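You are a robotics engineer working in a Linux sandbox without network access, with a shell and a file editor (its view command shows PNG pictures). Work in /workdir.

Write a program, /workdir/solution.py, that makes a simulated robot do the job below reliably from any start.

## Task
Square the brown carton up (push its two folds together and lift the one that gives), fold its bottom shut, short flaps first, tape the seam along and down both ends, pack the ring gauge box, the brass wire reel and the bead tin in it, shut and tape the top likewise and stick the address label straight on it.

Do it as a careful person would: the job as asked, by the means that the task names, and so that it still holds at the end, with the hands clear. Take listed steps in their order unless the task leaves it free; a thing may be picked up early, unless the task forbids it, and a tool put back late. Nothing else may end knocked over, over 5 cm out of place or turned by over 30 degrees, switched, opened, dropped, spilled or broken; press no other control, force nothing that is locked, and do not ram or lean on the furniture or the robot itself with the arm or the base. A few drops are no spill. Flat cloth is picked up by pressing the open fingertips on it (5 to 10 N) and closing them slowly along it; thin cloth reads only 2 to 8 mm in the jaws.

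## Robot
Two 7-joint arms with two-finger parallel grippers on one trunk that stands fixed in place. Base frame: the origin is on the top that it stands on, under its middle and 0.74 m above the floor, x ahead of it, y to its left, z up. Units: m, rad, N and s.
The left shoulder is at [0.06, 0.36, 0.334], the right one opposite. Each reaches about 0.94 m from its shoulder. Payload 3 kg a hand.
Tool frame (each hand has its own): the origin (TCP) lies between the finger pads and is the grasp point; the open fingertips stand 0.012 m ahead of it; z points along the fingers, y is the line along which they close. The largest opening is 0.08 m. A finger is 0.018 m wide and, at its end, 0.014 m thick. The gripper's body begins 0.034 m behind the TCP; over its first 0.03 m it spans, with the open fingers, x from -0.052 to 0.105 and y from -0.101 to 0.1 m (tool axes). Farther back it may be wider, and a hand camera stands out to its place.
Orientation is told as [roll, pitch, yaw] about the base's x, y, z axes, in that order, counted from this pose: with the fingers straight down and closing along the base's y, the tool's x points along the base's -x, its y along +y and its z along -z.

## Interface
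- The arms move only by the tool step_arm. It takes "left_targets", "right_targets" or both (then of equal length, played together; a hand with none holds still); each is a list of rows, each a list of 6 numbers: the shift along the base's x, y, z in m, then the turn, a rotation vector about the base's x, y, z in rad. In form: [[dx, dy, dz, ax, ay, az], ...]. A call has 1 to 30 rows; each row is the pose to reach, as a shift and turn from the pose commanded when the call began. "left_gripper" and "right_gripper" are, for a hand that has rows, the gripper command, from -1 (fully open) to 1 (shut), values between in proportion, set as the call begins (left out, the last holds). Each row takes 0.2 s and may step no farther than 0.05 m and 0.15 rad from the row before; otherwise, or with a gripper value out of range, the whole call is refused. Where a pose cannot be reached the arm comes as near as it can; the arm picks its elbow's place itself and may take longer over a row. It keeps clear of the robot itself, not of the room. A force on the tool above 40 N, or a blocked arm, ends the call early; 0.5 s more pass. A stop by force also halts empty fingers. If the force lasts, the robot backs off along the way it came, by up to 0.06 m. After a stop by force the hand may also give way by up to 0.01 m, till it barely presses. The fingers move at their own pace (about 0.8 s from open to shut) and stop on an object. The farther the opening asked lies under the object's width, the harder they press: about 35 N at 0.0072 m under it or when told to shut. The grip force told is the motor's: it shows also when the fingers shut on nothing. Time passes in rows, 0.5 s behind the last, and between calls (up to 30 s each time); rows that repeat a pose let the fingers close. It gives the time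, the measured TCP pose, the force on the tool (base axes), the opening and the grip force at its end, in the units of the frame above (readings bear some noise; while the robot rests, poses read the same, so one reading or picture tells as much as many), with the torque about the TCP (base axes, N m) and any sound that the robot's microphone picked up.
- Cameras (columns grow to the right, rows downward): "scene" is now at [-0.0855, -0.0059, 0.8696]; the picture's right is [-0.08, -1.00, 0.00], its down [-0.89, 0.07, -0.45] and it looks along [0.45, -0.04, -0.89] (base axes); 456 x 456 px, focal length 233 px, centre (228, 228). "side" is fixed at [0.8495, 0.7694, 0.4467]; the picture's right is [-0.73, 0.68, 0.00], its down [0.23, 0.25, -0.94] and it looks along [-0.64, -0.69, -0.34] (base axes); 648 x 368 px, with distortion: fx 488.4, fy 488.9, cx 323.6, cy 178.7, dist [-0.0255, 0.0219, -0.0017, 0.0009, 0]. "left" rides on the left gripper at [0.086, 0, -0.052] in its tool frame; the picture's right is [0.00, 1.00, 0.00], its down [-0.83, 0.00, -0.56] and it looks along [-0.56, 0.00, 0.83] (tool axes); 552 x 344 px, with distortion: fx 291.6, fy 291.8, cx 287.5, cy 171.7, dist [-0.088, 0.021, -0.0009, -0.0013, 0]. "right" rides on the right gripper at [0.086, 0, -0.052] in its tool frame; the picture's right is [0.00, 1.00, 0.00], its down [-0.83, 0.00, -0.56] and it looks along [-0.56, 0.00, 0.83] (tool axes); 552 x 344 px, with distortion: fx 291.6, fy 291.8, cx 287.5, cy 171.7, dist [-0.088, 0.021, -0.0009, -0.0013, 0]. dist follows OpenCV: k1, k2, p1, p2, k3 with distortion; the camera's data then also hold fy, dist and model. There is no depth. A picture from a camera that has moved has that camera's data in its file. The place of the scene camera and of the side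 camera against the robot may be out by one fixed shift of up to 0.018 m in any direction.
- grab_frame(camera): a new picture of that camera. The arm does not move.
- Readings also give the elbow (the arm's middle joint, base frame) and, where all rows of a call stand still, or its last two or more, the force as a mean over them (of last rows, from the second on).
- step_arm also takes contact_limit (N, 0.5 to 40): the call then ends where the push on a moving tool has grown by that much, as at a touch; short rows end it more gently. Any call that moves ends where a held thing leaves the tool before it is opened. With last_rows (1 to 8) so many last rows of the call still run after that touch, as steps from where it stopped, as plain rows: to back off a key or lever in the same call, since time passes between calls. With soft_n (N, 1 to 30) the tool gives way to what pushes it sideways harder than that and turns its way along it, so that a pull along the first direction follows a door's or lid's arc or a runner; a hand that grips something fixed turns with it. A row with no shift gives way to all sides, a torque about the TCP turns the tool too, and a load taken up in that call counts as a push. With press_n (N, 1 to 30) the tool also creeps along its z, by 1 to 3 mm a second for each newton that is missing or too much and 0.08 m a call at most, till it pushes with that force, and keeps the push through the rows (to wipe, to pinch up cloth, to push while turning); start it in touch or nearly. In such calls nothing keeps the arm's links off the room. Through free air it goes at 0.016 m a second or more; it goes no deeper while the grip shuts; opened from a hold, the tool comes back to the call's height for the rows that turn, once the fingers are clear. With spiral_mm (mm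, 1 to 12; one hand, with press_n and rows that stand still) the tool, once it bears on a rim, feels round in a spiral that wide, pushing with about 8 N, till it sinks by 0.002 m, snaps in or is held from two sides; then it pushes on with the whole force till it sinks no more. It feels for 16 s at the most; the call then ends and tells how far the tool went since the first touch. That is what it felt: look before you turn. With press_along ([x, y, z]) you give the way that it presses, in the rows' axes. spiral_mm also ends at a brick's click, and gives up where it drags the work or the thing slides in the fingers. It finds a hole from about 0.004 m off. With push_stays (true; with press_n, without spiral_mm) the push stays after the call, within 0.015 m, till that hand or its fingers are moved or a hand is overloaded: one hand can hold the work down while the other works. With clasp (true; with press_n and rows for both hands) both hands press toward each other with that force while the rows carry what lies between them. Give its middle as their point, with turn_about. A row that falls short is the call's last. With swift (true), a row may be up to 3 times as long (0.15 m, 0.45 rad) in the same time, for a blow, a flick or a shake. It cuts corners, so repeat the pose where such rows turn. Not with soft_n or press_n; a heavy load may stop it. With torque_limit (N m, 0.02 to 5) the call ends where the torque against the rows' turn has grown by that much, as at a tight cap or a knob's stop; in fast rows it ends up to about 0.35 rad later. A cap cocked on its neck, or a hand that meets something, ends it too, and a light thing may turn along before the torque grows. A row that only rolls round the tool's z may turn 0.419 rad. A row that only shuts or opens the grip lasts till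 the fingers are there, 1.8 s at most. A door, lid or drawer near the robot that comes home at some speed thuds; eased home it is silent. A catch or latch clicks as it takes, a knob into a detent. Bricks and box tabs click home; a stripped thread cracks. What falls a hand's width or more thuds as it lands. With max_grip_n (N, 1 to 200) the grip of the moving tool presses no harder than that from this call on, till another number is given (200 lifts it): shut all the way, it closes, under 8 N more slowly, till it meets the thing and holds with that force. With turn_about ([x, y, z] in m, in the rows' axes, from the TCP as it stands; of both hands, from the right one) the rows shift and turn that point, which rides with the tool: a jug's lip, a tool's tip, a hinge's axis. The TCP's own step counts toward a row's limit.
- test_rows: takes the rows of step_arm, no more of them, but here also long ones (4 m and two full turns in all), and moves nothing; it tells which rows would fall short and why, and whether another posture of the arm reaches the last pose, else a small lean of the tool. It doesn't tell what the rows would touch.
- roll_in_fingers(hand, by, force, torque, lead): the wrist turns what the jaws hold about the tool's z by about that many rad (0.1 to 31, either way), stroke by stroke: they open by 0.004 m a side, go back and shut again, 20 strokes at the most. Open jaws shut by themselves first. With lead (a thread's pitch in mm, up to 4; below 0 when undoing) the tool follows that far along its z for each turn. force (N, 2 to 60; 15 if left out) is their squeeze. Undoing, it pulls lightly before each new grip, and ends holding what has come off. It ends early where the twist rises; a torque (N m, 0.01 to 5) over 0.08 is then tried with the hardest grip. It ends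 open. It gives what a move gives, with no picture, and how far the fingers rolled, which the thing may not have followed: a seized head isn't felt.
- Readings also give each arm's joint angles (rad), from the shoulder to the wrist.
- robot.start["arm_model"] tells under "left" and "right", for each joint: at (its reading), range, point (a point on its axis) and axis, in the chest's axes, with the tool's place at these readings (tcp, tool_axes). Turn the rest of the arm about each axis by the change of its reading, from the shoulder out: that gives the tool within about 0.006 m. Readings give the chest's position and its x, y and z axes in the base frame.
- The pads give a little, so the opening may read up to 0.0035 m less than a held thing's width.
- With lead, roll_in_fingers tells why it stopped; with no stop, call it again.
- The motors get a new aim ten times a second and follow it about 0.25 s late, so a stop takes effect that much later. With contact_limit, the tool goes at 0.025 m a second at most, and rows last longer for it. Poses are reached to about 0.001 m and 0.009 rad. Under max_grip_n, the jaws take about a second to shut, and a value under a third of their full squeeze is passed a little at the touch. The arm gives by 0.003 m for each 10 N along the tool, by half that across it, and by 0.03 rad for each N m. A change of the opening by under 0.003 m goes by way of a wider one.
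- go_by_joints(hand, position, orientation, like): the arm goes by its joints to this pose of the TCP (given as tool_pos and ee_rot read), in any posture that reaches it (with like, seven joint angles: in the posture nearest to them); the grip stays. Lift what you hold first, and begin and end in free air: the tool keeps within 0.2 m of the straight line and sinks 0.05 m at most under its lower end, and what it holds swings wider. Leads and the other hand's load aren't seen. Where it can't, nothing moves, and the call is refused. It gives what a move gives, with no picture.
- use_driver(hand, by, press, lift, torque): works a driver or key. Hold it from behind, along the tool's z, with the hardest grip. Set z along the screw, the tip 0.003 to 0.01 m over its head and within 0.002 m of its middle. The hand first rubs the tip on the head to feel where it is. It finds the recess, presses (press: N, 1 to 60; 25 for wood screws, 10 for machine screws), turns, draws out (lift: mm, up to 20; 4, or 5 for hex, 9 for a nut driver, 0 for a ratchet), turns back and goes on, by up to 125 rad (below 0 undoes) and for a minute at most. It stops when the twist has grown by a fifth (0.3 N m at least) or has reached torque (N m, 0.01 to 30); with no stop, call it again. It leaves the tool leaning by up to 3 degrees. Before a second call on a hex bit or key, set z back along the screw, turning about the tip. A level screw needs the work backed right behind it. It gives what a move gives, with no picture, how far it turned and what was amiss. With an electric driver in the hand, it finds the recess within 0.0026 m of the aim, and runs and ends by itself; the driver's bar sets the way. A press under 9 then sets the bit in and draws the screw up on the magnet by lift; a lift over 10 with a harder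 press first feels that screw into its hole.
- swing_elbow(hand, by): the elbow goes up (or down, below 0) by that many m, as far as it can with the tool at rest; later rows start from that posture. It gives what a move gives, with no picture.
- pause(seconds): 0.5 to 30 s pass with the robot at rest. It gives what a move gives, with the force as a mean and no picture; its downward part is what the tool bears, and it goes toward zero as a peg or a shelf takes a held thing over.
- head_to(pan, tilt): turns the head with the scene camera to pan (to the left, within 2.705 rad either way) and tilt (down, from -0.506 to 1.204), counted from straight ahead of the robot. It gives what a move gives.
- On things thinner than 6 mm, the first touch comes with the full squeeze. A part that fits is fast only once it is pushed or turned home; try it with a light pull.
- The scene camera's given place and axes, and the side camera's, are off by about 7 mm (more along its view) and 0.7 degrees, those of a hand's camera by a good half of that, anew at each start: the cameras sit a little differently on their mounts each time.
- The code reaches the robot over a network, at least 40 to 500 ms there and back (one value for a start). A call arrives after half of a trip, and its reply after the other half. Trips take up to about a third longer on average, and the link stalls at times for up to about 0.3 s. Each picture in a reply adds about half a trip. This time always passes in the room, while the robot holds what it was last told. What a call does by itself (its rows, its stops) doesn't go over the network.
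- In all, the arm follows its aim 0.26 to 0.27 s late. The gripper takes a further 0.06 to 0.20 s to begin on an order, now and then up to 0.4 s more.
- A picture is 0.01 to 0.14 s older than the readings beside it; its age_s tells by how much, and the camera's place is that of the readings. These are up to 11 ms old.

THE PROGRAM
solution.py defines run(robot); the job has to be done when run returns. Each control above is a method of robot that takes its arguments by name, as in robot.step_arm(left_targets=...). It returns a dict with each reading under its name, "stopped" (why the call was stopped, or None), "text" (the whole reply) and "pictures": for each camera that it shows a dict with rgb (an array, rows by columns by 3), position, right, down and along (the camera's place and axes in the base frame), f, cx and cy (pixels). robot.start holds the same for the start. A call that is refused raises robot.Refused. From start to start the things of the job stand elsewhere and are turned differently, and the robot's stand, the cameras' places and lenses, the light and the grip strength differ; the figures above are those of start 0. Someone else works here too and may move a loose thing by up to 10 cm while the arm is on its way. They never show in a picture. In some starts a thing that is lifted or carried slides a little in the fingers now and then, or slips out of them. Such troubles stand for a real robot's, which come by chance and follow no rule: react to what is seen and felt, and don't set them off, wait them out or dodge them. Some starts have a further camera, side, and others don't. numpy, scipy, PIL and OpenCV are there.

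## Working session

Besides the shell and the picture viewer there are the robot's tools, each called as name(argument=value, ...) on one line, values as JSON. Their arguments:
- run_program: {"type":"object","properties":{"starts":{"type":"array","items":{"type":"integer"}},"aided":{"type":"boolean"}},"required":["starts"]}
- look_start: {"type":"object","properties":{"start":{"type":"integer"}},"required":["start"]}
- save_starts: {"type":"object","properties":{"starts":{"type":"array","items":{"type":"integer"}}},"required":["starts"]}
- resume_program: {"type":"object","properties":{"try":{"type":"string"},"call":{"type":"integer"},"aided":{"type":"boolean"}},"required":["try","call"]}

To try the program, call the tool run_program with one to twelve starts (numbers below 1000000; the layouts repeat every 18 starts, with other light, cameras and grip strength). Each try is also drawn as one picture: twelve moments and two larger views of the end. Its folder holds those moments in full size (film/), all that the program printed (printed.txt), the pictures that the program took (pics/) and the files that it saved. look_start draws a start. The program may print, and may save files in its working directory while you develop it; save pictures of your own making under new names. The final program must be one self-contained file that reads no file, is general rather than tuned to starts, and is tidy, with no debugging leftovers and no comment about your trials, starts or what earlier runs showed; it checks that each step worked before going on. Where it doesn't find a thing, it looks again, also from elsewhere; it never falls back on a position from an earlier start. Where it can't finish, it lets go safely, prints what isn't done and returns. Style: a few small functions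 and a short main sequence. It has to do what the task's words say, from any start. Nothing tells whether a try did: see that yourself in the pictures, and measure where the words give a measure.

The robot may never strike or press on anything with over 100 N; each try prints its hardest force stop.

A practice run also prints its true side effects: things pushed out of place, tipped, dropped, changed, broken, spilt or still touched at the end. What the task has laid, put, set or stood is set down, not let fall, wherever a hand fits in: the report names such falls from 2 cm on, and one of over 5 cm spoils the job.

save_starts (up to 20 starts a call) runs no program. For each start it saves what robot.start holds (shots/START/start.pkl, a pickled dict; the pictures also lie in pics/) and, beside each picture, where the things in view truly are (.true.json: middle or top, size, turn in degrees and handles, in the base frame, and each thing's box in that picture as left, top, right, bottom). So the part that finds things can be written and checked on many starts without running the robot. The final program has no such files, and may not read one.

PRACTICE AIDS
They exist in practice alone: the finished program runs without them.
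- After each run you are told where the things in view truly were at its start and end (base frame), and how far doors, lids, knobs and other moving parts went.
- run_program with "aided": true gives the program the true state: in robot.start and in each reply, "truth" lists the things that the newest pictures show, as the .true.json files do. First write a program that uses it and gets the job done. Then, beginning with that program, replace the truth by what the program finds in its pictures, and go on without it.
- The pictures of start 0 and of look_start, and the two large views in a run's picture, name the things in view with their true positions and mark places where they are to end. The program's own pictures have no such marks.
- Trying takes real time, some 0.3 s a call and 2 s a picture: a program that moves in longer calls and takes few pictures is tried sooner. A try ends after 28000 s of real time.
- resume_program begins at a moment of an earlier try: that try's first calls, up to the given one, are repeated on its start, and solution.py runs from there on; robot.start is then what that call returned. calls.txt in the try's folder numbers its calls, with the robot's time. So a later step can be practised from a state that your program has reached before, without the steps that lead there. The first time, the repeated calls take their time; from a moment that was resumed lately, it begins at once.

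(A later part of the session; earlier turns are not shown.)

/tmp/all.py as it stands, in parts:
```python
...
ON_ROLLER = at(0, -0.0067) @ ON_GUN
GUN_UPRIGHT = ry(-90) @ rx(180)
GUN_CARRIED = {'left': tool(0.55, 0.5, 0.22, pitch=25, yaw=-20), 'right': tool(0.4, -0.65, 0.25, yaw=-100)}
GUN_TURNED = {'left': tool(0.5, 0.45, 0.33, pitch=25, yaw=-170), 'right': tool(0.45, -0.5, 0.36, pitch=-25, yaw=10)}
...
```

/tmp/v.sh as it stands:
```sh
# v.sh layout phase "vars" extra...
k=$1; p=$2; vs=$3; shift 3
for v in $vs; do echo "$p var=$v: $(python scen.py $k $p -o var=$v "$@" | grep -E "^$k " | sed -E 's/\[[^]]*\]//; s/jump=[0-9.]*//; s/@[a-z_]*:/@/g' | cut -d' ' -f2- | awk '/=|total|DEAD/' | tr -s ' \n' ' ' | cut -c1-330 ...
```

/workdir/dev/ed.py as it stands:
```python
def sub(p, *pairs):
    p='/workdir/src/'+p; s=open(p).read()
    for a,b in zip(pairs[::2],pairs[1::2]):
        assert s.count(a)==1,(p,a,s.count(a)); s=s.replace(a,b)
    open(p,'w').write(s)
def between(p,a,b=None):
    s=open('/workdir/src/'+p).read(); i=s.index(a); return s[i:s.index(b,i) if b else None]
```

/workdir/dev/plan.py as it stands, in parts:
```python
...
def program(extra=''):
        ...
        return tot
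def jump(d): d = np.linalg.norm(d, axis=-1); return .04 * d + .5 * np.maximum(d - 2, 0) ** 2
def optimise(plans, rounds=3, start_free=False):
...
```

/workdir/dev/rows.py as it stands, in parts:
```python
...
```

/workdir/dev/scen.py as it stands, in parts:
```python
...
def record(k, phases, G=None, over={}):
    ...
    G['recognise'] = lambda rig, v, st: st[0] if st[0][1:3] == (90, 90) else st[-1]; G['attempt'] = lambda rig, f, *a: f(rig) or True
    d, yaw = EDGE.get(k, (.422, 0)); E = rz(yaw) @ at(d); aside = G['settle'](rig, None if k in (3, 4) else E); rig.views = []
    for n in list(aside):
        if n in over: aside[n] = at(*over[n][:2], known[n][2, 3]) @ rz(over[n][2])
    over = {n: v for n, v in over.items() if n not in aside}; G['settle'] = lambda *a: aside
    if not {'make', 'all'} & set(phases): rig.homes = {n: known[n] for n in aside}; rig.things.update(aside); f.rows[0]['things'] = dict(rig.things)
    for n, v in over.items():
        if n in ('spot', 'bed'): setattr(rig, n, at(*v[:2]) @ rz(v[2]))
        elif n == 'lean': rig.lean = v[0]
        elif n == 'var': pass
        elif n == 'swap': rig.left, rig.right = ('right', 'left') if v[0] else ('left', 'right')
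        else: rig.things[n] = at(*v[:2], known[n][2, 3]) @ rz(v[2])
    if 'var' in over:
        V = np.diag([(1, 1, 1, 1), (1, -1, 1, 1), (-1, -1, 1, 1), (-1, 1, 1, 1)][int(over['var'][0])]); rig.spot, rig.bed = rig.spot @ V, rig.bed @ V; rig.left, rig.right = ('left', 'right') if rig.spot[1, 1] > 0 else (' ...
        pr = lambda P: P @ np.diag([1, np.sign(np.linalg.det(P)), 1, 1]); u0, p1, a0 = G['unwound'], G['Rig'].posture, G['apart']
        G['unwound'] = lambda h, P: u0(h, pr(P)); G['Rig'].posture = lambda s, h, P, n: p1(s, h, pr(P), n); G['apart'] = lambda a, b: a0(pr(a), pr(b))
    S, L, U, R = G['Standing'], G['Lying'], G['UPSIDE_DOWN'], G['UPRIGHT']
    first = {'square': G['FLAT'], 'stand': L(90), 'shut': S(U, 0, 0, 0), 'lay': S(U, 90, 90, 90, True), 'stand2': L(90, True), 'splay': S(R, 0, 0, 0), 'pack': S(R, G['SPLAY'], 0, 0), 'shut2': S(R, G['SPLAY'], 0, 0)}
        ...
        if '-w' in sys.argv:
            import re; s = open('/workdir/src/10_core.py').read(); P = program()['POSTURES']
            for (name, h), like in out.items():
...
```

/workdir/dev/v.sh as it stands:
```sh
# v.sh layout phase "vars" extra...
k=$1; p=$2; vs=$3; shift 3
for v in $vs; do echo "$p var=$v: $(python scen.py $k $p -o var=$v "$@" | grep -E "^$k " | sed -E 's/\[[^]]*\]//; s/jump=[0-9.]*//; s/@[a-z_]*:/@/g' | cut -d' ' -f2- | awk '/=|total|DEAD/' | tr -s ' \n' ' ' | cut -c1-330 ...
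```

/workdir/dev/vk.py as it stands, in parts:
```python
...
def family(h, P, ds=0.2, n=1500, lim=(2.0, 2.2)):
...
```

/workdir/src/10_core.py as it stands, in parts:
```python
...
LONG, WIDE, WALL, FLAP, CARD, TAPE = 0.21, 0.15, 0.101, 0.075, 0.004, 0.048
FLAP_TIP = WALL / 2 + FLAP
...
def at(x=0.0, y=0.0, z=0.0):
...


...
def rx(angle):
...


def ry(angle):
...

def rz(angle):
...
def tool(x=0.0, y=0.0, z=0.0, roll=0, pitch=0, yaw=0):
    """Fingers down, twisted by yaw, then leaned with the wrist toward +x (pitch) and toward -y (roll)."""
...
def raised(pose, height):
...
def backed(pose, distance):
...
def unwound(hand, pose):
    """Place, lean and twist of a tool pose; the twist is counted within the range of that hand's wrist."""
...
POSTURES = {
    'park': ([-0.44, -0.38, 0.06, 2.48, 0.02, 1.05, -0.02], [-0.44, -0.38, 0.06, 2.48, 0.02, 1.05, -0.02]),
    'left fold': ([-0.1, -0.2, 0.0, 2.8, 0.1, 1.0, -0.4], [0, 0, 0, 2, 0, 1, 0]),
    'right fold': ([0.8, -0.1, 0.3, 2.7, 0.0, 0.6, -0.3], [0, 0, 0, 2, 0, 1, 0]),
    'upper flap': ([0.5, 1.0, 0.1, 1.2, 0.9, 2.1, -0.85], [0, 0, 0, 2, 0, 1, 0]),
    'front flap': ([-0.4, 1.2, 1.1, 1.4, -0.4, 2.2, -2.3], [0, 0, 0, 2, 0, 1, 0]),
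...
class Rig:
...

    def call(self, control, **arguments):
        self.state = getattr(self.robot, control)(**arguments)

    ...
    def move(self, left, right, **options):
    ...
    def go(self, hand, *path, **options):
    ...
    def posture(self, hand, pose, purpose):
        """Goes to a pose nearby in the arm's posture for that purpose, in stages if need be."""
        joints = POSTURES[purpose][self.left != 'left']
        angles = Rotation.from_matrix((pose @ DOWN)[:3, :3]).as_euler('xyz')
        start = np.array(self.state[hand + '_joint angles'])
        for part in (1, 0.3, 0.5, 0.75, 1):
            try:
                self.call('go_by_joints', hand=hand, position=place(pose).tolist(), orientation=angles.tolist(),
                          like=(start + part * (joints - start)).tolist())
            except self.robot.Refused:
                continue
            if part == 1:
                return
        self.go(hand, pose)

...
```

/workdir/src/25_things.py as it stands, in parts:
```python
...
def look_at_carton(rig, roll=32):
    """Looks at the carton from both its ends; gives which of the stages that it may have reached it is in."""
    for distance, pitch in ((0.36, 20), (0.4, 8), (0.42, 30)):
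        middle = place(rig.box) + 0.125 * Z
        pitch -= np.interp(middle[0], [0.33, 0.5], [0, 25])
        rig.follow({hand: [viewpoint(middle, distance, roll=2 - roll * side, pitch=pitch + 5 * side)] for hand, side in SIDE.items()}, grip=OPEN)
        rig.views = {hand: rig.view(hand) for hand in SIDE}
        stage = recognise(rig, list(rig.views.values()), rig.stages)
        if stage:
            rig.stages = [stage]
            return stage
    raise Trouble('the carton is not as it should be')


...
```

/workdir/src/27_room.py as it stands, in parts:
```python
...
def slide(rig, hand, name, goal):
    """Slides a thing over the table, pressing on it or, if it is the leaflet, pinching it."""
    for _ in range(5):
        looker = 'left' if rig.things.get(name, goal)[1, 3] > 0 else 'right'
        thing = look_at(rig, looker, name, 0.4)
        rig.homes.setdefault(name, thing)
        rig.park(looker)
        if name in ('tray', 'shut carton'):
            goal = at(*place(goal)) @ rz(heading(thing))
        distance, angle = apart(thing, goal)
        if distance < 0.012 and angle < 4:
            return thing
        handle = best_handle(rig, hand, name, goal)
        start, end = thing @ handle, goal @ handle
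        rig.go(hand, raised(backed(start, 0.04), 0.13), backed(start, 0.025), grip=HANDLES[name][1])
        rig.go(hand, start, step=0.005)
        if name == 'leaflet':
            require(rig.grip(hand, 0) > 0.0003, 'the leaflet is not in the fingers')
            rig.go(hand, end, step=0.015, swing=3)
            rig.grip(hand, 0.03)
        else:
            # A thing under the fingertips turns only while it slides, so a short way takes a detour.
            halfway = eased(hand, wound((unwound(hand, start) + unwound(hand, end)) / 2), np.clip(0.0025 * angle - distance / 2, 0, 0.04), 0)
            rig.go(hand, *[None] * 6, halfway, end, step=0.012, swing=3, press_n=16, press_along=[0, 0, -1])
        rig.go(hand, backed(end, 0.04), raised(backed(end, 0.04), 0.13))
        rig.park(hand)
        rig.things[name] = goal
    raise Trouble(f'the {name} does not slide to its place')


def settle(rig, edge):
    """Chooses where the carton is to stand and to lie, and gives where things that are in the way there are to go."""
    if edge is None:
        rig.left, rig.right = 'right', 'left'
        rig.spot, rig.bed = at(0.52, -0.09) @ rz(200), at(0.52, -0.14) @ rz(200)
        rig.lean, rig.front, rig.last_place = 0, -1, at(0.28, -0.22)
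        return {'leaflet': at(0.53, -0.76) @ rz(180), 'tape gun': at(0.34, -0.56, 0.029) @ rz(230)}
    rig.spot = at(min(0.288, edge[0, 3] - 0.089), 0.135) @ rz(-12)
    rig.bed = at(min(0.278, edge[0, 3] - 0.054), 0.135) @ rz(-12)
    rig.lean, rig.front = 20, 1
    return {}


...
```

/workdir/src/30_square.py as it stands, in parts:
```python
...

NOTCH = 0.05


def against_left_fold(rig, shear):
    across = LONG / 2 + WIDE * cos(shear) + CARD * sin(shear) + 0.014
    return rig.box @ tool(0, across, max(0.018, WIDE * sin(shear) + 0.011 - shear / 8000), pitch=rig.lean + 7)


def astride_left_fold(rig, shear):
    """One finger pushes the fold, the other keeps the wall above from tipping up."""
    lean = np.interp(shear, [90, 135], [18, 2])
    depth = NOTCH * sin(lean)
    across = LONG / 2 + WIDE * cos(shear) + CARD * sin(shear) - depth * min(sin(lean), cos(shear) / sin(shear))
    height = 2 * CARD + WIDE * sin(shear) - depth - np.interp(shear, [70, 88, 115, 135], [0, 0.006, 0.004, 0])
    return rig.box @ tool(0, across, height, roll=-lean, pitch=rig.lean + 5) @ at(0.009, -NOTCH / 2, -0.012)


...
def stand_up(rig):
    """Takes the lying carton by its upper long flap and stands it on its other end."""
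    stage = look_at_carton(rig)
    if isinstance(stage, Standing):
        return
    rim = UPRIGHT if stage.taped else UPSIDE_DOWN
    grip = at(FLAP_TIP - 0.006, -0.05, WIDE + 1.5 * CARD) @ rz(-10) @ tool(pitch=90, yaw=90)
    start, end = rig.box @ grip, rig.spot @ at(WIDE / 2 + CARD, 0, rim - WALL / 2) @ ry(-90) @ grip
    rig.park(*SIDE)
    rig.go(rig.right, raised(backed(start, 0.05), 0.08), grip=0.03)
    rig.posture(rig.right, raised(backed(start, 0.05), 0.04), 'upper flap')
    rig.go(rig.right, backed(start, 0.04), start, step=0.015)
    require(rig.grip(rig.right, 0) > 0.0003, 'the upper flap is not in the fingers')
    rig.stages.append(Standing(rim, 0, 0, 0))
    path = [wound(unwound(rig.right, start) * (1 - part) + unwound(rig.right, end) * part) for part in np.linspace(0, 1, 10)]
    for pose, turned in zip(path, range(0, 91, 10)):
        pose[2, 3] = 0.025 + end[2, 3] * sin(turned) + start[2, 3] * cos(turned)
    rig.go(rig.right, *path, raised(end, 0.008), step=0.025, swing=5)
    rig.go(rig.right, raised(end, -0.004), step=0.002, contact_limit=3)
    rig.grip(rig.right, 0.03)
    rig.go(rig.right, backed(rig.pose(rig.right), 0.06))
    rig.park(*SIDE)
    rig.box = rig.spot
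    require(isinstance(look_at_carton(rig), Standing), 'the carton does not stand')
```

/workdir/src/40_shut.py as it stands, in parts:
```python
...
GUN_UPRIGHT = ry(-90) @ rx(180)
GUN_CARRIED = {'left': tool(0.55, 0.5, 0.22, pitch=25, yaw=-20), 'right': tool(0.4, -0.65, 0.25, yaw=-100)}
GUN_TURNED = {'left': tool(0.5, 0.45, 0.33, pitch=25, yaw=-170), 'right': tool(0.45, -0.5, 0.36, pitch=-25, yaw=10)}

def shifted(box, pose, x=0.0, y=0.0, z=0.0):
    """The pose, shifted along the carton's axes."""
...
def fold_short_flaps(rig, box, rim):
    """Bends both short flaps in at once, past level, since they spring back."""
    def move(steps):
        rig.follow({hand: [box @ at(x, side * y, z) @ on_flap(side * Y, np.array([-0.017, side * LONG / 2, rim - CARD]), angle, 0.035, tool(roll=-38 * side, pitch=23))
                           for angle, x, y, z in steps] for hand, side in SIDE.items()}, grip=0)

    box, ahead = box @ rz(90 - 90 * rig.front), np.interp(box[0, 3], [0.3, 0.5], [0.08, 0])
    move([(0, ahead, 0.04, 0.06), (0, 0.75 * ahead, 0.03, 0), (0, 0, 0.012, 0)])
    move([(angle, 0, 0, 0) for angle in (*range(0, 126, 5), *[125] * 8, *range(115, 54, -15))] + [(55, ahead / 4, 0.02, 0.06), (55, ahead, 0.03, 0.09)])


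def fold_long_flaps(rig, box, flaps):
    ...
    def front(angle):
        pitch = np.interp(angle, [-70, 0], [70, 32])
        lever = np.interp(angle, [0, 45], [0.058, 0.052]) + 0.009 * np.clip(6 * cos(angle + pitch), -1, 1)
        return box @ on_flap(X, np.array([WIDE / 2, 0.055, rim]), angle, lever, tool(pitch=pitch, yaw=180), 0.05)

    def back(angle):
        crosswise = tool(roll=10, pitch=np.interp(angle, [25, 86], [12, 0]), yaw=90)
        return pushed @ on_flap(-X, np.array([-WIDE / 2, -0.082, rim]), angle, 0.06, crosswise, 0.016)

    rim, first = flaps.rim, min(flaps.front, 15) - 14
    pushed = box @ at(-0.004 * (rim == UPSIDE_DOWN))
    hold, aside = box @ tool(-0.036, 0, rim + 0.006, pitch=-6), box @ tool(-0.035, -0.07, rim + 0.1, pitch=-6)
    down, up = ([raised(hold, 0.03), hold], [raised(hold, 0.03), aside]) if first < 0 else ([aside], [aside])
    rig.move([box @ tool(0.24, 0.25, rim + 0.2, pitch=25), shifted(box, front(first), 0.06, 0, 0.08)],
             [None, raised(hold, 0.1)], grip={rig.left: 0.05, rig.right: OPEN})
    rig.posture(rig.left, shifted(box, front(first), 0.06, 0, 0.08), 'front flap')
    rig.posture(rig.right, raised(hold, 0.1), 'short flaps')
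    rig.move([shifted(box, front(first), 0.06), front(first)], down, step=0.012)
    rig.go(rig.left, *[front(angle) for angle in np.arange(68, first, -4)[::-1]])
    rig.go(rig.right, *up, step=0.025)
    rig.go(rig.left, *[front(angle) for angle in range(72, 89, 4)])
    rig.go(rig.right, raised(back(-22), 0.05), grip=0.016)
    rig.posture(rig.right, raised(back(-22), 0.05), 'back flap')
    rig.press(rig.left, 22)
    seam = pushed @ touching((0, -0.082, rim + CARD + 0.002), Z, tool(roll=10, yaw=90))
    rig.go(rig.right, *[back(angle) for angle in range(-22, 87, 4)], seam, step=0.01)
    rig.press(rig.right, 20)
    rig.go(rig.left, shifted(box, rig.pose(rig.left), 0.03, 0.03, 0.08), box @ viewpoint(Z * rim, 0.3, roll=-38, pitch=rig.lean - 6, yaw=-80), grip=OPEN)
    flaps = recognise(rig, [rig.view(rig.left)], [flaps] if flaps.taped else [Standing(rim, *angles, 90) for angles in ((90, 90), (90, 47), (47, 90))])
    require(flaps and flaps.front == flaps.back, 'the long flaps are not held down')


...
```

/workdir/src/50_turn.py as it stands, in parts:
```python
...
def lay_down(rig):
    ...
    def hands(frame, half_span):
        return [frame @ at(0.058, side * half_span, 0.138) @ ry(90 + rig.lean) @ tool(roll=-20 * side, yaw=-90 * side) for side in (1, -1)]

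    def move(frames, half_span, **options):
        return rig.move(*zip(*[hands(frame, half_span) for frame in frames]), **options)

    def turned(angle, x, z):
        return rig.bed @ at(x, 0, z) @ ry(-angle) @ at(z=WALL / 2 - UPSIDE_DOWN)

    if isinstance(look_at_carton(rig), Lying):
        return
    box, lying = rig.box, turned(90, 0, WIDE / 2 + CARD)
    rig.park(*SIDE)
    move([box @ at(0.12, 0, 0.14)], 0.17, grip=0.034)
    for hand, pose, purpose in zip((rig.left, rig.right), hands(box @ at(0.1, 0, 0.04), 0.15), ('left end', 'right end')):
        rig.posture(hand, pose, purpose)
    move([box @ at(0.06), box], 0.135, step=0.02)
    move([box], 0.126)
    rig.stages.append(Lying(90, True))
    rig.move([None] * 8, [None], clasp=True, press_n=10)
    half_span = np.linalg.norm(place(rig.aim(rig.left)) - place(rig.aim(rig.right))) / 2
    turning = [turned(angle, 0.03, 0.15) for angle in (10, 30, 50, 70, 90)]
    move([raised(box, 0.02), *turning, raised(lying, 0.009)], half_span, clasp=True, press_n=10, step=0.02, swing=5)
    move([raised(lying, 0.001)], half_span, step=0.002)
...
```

```bash
cd /workdir/dev; python - <<'E'
from ed import *
sub('10_core.py', "POSTURES[purpose][self.left != 'left']", "self.either(*POSTURES[purpose])",
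"    def call(self, control", '''    def either(self, away, facing):
        """The one value or the other, as the carton's front is turned away from the robot or faces it."""
        return away if self.left == 'left' else facing

    def call(self, control''')
sub('25_things.py', "        pitch -= np.interp(middle[0], [0.33, 0.5], [0, 25])\n", "        pitch = rig.either(pitch, -pitch)\n")
sub('27_room.py', "rig.lean, rig.front, rig.last_place = 0, -1, at(0.28, -0.22)", "rig.last_place = at(0.28, -0.22)", "    rig.lean, rig.front = 20, 1\n", "")
sub('30_square.py', "pitch=rig.lean + 7", "pitch=rig.either(27, LEANSQ)", "pitch=rig.lean + 5", "pitch=rig.either(25, LEANSQ)",
 between('30_square.py',"    grip = at(FLAP_TIP - 0.006","    start, end ="), "    grip, ready = [at(x, -0.05, z) @ rz(rig.either(-10, TWIST)) @ tool(pitch=pitch, yaw=90)\n                   for x, z, pitch in ((FLAP_TIP - 0.006, WIDE + 1.5 * CARD, 90), (FLAP_TIP + 0.04, WIDE + 0.07, rig.either(90, 45)))]\n",
 between('30_square.py',"    rig.go(rig.right, raised(backed(start, 0.05), 0.08)","    rig.go(rig.right, backed(start, 0.04)"), "    rig.go(rig.right, rig.box @ ready, grip=0.03)\n    rig.posture(rig.right, rig.box @ ready, 'upper flap')\n",
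 "NOTCH = 0.05\n", "NOTCH = 0.05\nLEANSQ, TWIST, LEANLAY = 7, -10, -30\n")
sub('40_shut.py', "    box, ahead = box @ rz(90 - 90 * rig.front), np.interp(box[0, 3], [0.3, 0.5], [0.08, 0])", "    box, ahead = box @ rz(rig.either(0, 180)), rig.either(0.08, 0)",
 "pitch=rig.lean - 6", "pitch=rig.either(14, -6)",
 "np.interp(angle, [-70, 0], [70, 32])", "np.interp(angle, [-70, 0], [rig.either(70, 32), 32])",
 "[box @ tool(0.24, 0.25, rim + 0.2, pitch=25), shifted(box, front(first), 0.06, 0, 0.08)]", "[box @ tool(rig.either(0.24, 0.1), 0.25, rim + 0.2, pitch=25), ready]",
 "rig.posture(rig.left, shifted(box, front(first), 0.06, 0, 0.08), 'front flap')", "rig.posture(rig.left, ready, 'front flap')",
 "    down, up = (", "    ready = shifted(box, front(first), rig.either(0.06, 0.02), 0, 0.08)\n    down, up = (",
 "rig.move([shifted(box, front(first), 0.06), front(first)]", "rig.move([raised(ready, -0.08), front(first)]")
sub('50_turn.py', "ry(90 + rig.lean)", "ry(90 + rig.either(20, LEANLAY))", "    box, lying = rig.box, turned(90, 0, WIDE / 2 + CARD)", "    box, lying, ahead = rig.box, turned(90, 0, WIDE / 2 + CARD), rig.either(0.12, 0)",
 "box @ at(0.12, 0, 0.14)", "box @ at(ahead, 0, 0.14)", "box @ at(0.1, 0, 0.04)", "box @ at(0.8 * ahead, 0, 0.04)", "box @ at(0.06), box", "box @ at(ahead / 2), box")
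sub('70_label.py', "pitch=rig.lean", "pitch=rig.either(20, 0)")
s=open('scen.py').read()
s=s.replace("        elif n == 'lean': rig.lean = v[0]\n","        elif n.isupper(): G[n] = v[0] if len(v) == 1 else v\n"); open('scen.py','w').write(s)
E
for p in square stand lay; do echo $p; N=6 python grid.py 3,4 $p bed 0.48,0.52,0.56 -0.2,-0.14,-0.08 180,200,220 -s; done
```

```text
square
3.6 (0.52, -0.14, 180.0) env=-0.011
4.2 (0.48, -0.14, 180.0) env=-0.011
4.3 (0.56, -0.14, 180.0) env=-0.010
4.3 (0.56, -0.08, 180.0) env=-0.012 env=0.007
4.9 (0.52, -0.08, 180.0) env=-0.012 env=0.002
6.8 (0.48, -0.08, 180.0) env=-0.003 env=-0.012
stand
0.0 (0.52, -0.2, 180.0) 
0.0 (0.56, -0.2, 180.0) 
0.0 (0.56, -0.08, 200.0) 
0.1 (0.52, -0.08, 200.0) 
0.5 (0.48, -0.2, 180.0) 
0.6 (0.56, -0.14, 180.0) 
lay
29.6 (0.56, -0.2, 180.0) env=-0.001 env=-0.003 lim4=-0.012 lim7=-0.332 lim7=0.044 sv=0.035
30.8 (0.56, -0.08, 180.0) env=-0.001 env=-0.003 lim4=-0.012 lim7=-0.332 lim7=0.044 pole=0.001 sv=0.035
30.9 (0.56, -0.14, 180.0) env=-0.001 env=-0.003 lim4=-0.012 lim7=-0.017 lim7=-0.332 sv=0.035
31.1 (0.48, -0.08, 200.0) env=-0.001 env=-0.003 lim4=-0.012 lim7=-0.017 lim7=-0.332 sv=0.035
31.6 (0.48, -0.2, 180.0) env=-0.001 env=-0.003 lim4=-0.012 lim4=0.026 lim7=-0.332 own=0.003 sv=0.035
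32.3 (0.48, -0.14, 200.0) env=-0.001 env=-0.003 lim4=-0.012 lim7=-0.017 lim7=-0.332 own=0.006 sv=0.035
```

```bash
cd /workdir/dev; B="bed=0.53,-0.14,185"; sh v.sh 3 square 0 $B; sh v.sh 3 lay 0 $B;  sh v.sh 4 lay 0 $B LEANLAY=-45; python rows.py 3 square left_fold r $B | head -5; python scen.py 3 lay -o $B
```

```text
square var=0: total 0.8 
lay var=0: park L lim4=-0.012@lay_+15 park R lim7=-0.332@lay_+15 sv=0.035@lay_+15 left end R lim7=-0.017@lay_+18 right end L env=-0.001@lay_+18 total 15.2 
lay var=0: park L lim4=0.061@lay_+15 right end L env=0.010@lay_+26 total 1.8 
come+4 [ 0.55 -0.42  0.14] [ 1.3  1.  -1.4  2.4  1.3  1.   2.1] lim=0.00
come+6 [ 0.55 -0.42  0.11] [ 1.3  1.  -1.3  2.4  1.4  1.   2. ] lim=0.03
come+6 [ 0.55 -0.42  0.06] [ 1.2  1.1 -1.2  2.3  1.5  0.9  2. ] lim=0.08
give+4 [ 0.55 -0.42  0.02] [ 1.1  1.1 -1.1  2.3  1.6  0.9  2. ] lim=0.10
give+9 [ 0.55 -0.42  0.05] [ 1.2  1.1 -1.2  2.3  1.6  0.9  2. ] lim=0.05
left end right [1.8, 0.8, -1.6, 2.8, 2.4, 1.3, -3.6]
right end left [-0.3, 0.2, 1.3, 2.6, -2.0, 1.0, 1.2]
3 park L [-0.4 -0.4 0.0 2.5 0.0 1.0 -0.0] lim4=-0.012@lay_down:lay_+15
3 park R [-0.4 -0.4 0.0 2.5 0.0 1.0 -0.0] lim7=-0.332@lay_down:lay_+15 sv=0.035@lay_down:lay_+15
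3 left end R [1.8 0.8 -1.6 2.8 2.4 1.3 -3.6] lim7=-0.017@lay_down:lay_+18
3 right end L [-0.3 0.2 1.3 2.6 -2.0 1.0 1.2] env=-0.001@lay_down:lay_+18 jump=2.9
3 park L [-0.4 -0.4 0.0 2.5 0.0 1.0 -0.0] jump=3.2
3 park R [-0.4 -0.4 0.0 2.5 0.0 1.0 -0.0] jump=3.4
3 total 15.2
```

```bash
cd /workdir/dev; python - <<'E'
from ed import *
sub('27_room.py', "at(0.52, -0.14) @ rz(200)", "at(0.52, -0.14) @ rz(185)")
sub('30_square.py', "LEANSQ, TWIST, LEANLAY = 7, -10, -30\n", "", "pitch=rig.either(27, LEANSQ)", "pitch=rig.either(27, 7)", "pitch=rig.either(25, LEANSQ)", "pitch=rig.either(25, 7)", "rz(rig.either(-10, TWIST))", "rz(-10)")
sub('50_turn.py', "ry(90 + rig.either(20, LEANLAY))", "ry(rig.either(110, 45))")
sub('40_shut.py', "tool(0.4, -0.65, 0.25, yaw=-100)", "tool(0.38, -0.62, 0.25, roll=20, yaw=-100)", "tool(0.45, -0.5, 0.36, pitch=-25, yaw=10)", "tool(0.45, -0.5, 0.38, roll=10, pitch=-20, yaw=25)")
E
python scen.py 3,4 square,stand,shut,lay,stand2,shut2 -o | cut -c1-220
```

```text
left fold right [1.8, -0.4, -2.0, 2.5, -0.8, 0.5, -2.8]
right fold left [0.7, 0.3, -0.0, 2.1, 0.0, 0.7, -0.8]
upper flap left [0.4, 0.1, 0.7, 2.4, -1.4, 0.8, 0.5]
front flap right [1.4, -0.9, -1.3, 3.0, -1.9, 0.7, 1.3]
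short flaps left [0.2, 0.5, 0.6, 1.6, -0.2, 1.2, -2.0]
back flap left [0.0, 0.3, 0.5, 2.1, -0.4, 0.6, -0.4]
taping right [-2.5, 0.9, 1.8, 2.4, -0.6, 1.3, 1.6]
beside the gun left [-0.6, 0.8, 1.5, 2.1, -0.9, 1.2, -1.6]
gun back right [-1.7, -0.2, 0.9, 2.4, 0.5, 1.2, 0.7]
left end right [-1.3, -0.7, 1.5, 2.7, 2.1, 1.1, -3.4]
right end left [-0.8, 0.5, 1.6, 2.6, -2.0, 0.9, 1.0]
3 left fold R [1.8 -0.4 -2.0 2.5 -0.8 0.5 -2.8] jump=2.9
3 front flap R [1.4 -1.2 -1.0 2.8 -1.3 1.0 1.0] jump=3.5
3 park R [-0.4 -0.4 0.0 2.5 0.0 1.0 -0.0] jump=2.2
3 taping R [-2.5 0.9 1.8 2.4 -0.6 1.3 1.6] lim2=-0.095@tape_seam:tape+36 env=0.010@tape_seam:tape+19 arms=0.039@tape_seam:tape+31 jump=3.1
3 beside the gun L [-0.6 0.8 1.5 2.1 -0.9 1.2 -1.6] arms=0.039@tape_seam:tape+31
3 gun back R [-1.7 -0.2 0.9 2.4 0.5 1.2 0.7] jump=2.5
3 park L [-0.4 -0.4 0.0 2.5 0.0 1.0 -0.0] jump=3.2
3 park L [-0.4 -0.4 0.0 2.5 0.0 1.0 -0.0] lim4=0.061@lay_down:lay_+15
3 left end R [-1.3 -0.7 1.5 2.7 2.1 1.1 -3.4] env=-0.013@lay_down:lay_+26 jump=3.3
3 right end L [-0.8 0.5 1.6 2.6 -2.0 0.9 1.0] jump=2.8
3 park L [-0.4 -0.4 0.0 2.5 0.0 1.0 -0.0] jump=3.2
3 park R [-0.4 -0.4 0.0 2.5 0.0 1.0 -0.0] jump=2.3
3 park R [-0.4 -0.4 0.0 2.5 0.0 1.0 -0.0] lim4=-0.029@fold_long_flaps:fold+16 sv=0.009@fold_long_flaps:fold+16 own=0.005@fold_long_flaps:fold+16
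3 front flap R [1.4 -0.9 -1.3 3.0 -1.9 0.7 1.3] lim4=0.037@fold_long_flaps:fold+18 jump=3.9
3 taping R [-2.5 0.9 1.8 2.4 -0.6 1.3 1.6] lim2=-0.116@tape_seam:tape+20 sv=0.042@tape_seam:tape+19 env=-0.029@tape_seam:tape+19 jump=3.1
3 gun back R [-1.7 -0.2 0.9 2.4 0.5 1.2 0.7] jump=2.4
3 park L [-0.4 -0.4 0.0 2.5 0.0 1.0 -0.0] jump=3.2
3 total 38.3
4 park L [-0.4 -0.4 0.1 2.5 0.0 1.0 -0.0] env=-0.011@slide:slid+23
4 left fold R [1.8 -0.4 -2.0 2.5 -0.8 0.5 -2.8] jump=2.9
4 front flap R [1.4 -1.2 -1.0 2.8 -1.3 1.0 1.0] jump=3.5
4 park R [-0.4 -0.4 0.0 2.5 0.0 1.0 -0.0] jump=2.2
4 taping R [-2.5 0.9 1.8 2.4 -0.6 1.3 1.6] lim2=-0.095@tape_seam:tape+36 env=0.010@tape_seam:tape+19 arms=0.039@tape_seam:tape+31 jump=3.1
4 beside the gun L [-0.6 0.8 1.5 2.1 -0.9 1.2 -1.6] arms=0.039@tape_seam:tape+31
4 gun back R [-1.7 -0.2 0.9 2.4 0.5 1.2 0.7] jump=2.5
4 park L [-0.4 -0.4 0.0 2.5 0.0 1.0 -0.0] jump=3.2
4 park L [-0.4 -0.4 0.0 2.5 0.0 1.0 -0.0] lim4=0.061@lay_down:lay_+15
4 left end R [-1.3 -0.7 1.5 2.7 2.1 1.1 -3.4] jump=3.3
4 right end L [-0.8 0.5 1.6 2.6 -2.0 0.9 1.0] jump=2.8
4 park L [-0.4 -0.4 0.0 2.5 0.0 1.0 -0.0] jump=3.2
4 park R [-0.4 -0.4 0.0 2.5 0.0 1.0 -0.0] jump=2.3
4 park R [-0.4 -0.4 0.0 2.5 0.0 1.0 -0.0] lim4=-0.029@fold_long_flaps:fold+16 sv=0.009@fold_long_flaps:fold+16 own=0.005@fold_long_flaps:fold+16
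4 front flap R [1.4 -0.9 -1.3 3.0 -1.9 0.7 1.3] lim4=0.037@fold_long_flaps:fold+18 jump=3.9
4 taping R [-2.5 0.9 1.8 2.4 -0.6 1.3 1.6] lim2=-0.116@tape_seam:tape+20 sv=0.042@tape_seam:tape+19 env=-0.029@tape_seam:tape+19 jump=3.1
4 gun back R [-1.7 -0.2 0.9 2.4 0.5 1.2 0.7] jump=2.4
4 park L [-0.4 -0.4 0.0 2.5 0.0 1.0 -0.0] jump=3.2
4 total 38.1
```

```bash
cd /workdir/dev; python - <<'E'
from ed import *
sub('30_square.py', "pitch=rig.either(27, 7))", "pitch=rig.either(27, 7), yaw=rig.either(0, 180))", "at(0.009, -NOTCH / 2, -0.012)", "at(0.009, -NOTCH / 2, -0.012) @ rz(rig.either(0, 180))")
s=open('plan.py').read()
s=s.replace("return .04 * d + .5 * np.maximum(d - 2, 0) ** 2","return .1 * d + .7 * np.maximum(d - 1.7, 0) ** 2"); open('plan.py','w').write(s)
E
python scen.py 3,4 square,stand -o -w | cut -c1-200;  python scen.py 3 tape,tape2 -o -w| cut -c1-200; N=12 python rows.py 3 tape2 taping -a
```

```text
left fold right [-0.1, 0.1, -0.1, 2.5, 0.1, 0.4, -0.3]
right fold left [0.6, 0.3, 0.1, 2.1, -0.1, 0.7, -0.7]
upper flap left [0.4, 0.1, 0.7, 2.4, -1.4, 0.8, 0.5]
3 total 1.0
4 park L [-0.4 -0.4 0.1 2.5 0.0 1.0 -0.0] env=-0.011@slide:slid+23
4 total 3.6
back flap left [-0.5, 0.7, 1.3, 2.2, -0.8, 0.8, 0.0]
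taping right [-1.7, 0.8, 1.6, 2.3, -2.4, -0.0, 1.7]
beside the gun left [-0.5, 0.9, 1.3, 2.1, -1.0, 1.1, -1.5]
3 taping R [-1.7 0.8 1.6 2.3 -2.4 -0.0 1.7] arms=0.039@tape_seam:tape+31 jump=3.9
3 beside the gun L [-0.6 0.9 1.5 2.0 -0.9 1.2 -1.5] arms=0.039@tape_seam:tape+31
3 taping R [-1.6 1.0 1.5 2.3 -2.6 0.1 1.7] lim4=0.078@tape_seam:tape+36 env=-0.026@tape_seam:tape+19
3 total 9.0
```

```bash
cd /workdir/dev; N=14 python rows.py 3 shut2 taping r -a | cut -c1-120; python - <<'E'
from scen import *
G=program(); globals().update({k:v for k,v in G.items() if k in ('at','rz','rx','tool','GUN_UPRIGHT','ON_ROLLER','GUN_TURNED','GUN_CARRIED','unwound')})
b=at(.52,-.09)@rz(200); P=b@at(0,.2,.127)@rx(-10)@GUN_UPRIGHT@ON_ROLLER; print(unwound('right',P))
for n,p in (('start',P),('turned',GUN_TURNED['right']),('carried',GUN_CARRIED['right'])):
    print(n); print(family('right',p,.9,lim=(2.8,2.8)).round(1))
E
```

```text
fetc+2 [ 0.38 -0.62  0.25] [-2.4  1.1  1.8  2.4 -0.8  1.4  1.7] 
fetc+3 [ 0.42 -0.55  0.32] [-2.3  1.4  2.   2.5 -1.   1.4  0.8] 
tape+19 [ 0.49 -0.46  0.36] [-2.1  1.6  2.   2.6 -1.3  1.2  0.2] lim=-0.20
tape+19 [ 0.63 -0.38  0.2 ] [-1.8  1.9  1.3  2.3 -1.9  0.4  0.6] lim=-0.31 env=-0.02
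tape+26 [ 0.59 -0.29  0.26] [-1.7  2.   1.4  2.5 -2.3  0.6  0.9] lim=-0.25
hold+3 [ 0.56 -0.21  0.29] [-1.5  1.9  1.5  2.6 -2.5  0.9  1.1] lim=-0.18
hold+4 [ 0.56 -0.21  0.29] [-1.5  1.9  1.5  2.6 -2.5  0.9  1.1] lim=-0.18
tape+29 [ 0.52 -0.09  0.31] [-1.1  1.7  1.7  2.7 -2.6  1.4  1.1] lim=0.02
tape+30 [0.44 0.13 0.25] [-0.1  1.3  1.5  2.2 -2.6  2.1  0.9] env=0.02
tape+34 [0.44 0.14 0.19] [-0.1  1.4  1.4  2.2 -2.7  2.   1.1] 
tape+36 [0.4  0.02 0.34] [-0.6  1.6  1.9  2.7 -2.5  1.9  1.3] lim=-0.25
tape+36 [ 0.51 -0.34  0.33] [-2.   2.   1.6  2.9 -2.2  0.9  0.5] lim=-0.26
tape+37 [ 0.51 -0.34  0.33] [-2.   2.   1.6  2.9 -2.2  0.9  0.5] lim=-0.26
retu+4 [ 0.44 -0.52  0.36] [-2.1  1.6  2.1  2.5 -1.1  1.6  0.4] lim=0.08
retu+4 [ 0.4  -0.58  0.29] [-2.3  1.5  1.9  2.4 -1.   1.6  1.3] 
[  0.61  -0.34   0.3   27.26 -59.45   0.    13.62]
start
[[-1.5  1.   1.7  2.6  0.5 -0.6 -1.2]
 [-1.5  0.7  1.5  2.7 -0.1 -0.5 -0.6]
 [ 1.6 -1.  -1.5  2.6  0.5 -0.6 -1.2]
 [ 1.6 -0.7 -1.6  2.7 -0.1 -0.5 -0.6]
 [-1.6  0.7  1.6  2.3  2.9  0.1 -3.4]
 [-1.7  0.4  1.8  2.4  2.4  0.2 -2.7]
 [-2.3  0.1  2.3  2.4  2.3  0.4 -2.4]
 [ 2.8  0.1 -2.8  2.5  2.2  0.5 -2.2]
 [ 2.1  0.2 -2.1  2.5  2.2  0.6 -2.1]
 [ 1.7  0.7 -1.8  2.5  2.3  1.  -1.8]
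 [ 1.6  1.4 -1.7  2.6  2.5  1.4 -1.4]
 [-1.7  1.7  1.6  2.5 -2.2  0.6  0.8]
 [-1.7  1.2  1.5  2.4 -2.4  0.2  1.3]
 [-1.6  0.9  1.5  2.3 -2.8  0.1  2. ]
 [ 1.5 -0.7 -1.5  2.3  2.9  0.1 -3.4]
 [ 1.4 -0.4 -1.3  2.4  2.4  0.2 -2.7]
 [ 0.9 -0.1 -0.8  2.4  2.3  0.4 -2.4]
 [ 0.2 -0.1 -0.2  2.4  2.2  0.5 -2.3]
 [-0.4 -0.1  0.5  2.5  2.2  0.5 -2.2]
 [-1.1 -0.2  1.1  2.5  2.2  0.6 -2.1]
 [-1.4 -0.8  1.4  2.5  2.3  1.  -1.8]
 [-1.6 -1.4  1.4  2.6  2.5  1.5 -1.4]
 [ 1.4 -1.7 -1.6  2.5 -2.2  0.6  0.8]
 [ 1.5 -1.2 -1.6  2.4 -2.4  0.2  1.3]
 [ 1.5 -0.9 -1.6  2.3 -2.8  0.1  2. ]]
turned
[[ 0.9  1.7 -2.3  2.5  1.5  2.3 -1.8]
 [ 1.3  1.2 -2.2  2.5  1.2  1.7 -1.7]
 [ 1.8  0.8 -2.4  2.5  0.9  1.2 -1.4]
 [-2.8  0.8  2.4  2.6 -0.3  0.9 -0.5]
 [-2.4  1.1  2.2  2.5 -0.8  1.1 -0.2]
 [-2.   1.7  2.2  2.5 -1.2  1.6  0.1]
 [-2.2 -1.7  0.8  2.5  1.5  2.3 -1.8]
 [-1.8 -1.2  0.9  2.5  1.2  1.7 -1.7]
 [-1.3 -0.8  0.7  2.5  0.9  1.2 -1.4]
 [-0.7 -0.6  0.3  2.6  0.6  1.  -1.2]
 [-0.2 -0.6 -0.3  2.6  0.2  0.9 -0.9]
 [ 0.3 -0.8 -0.7  2.6 -0.3  0.9 -0.5]
 [ 0.7 -1.1 -1.   2.5 -0.8  1.1 -0.2]
 [ 1.1 -1.6 -1.   2.5 -1.2  1.6  0.1]]
carried
[[ 0.6  1.7 -2.   2.3  1.4  2.3 -0. ]
 [ 0.8  1.1 -1.8  2.3  1.1  1.8  0.2]
 [ 1.   0.5 -1.9  2.4  0.7  1.3  0.5]
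 [ 1.6  0.2 -2.4  2.4  0.4  1.2  0.7]
 [ 2.7  0.2  2.8  2.4  0.2  1.1  0.9]
 [-2.8  0.4  2.   2.5 -0.   1.1  1.1]
 [-2.5  0.8  1.8  2.4 -0.5  1.2  1.5]
 [-2.3  1.4  1.8  2.4 -1.   1.6  1.8]
 [-2.6 -1.7  1.2  2.3  1.4  2.3 -0. ]
 [-2.4 -1.1  1.3  2.3  1.1  1.8  0.2]
 [-2.1 -0.5  1.3  2.4  0.7  1.3  0.5]
 [-1.5 -0.2  0.7  2.4  0.4  1.2  0.7]
 [-0.9 -0.2  0.1  2.4  0.3  1.1  0.8]
 [-0.2 -0.2 -0.5  2.4  0.2  1.1  0.9]
 [ 0.4 -0.4 -1.1  2.5 -0.1  1.1  1.1]
 [ 0.7 -0.8 -1.4  2.4 -0.5  1.2  1.5]
 [ 0.8 -1.4 -1.3  2.4 -1.   1.6  1.8]]
```

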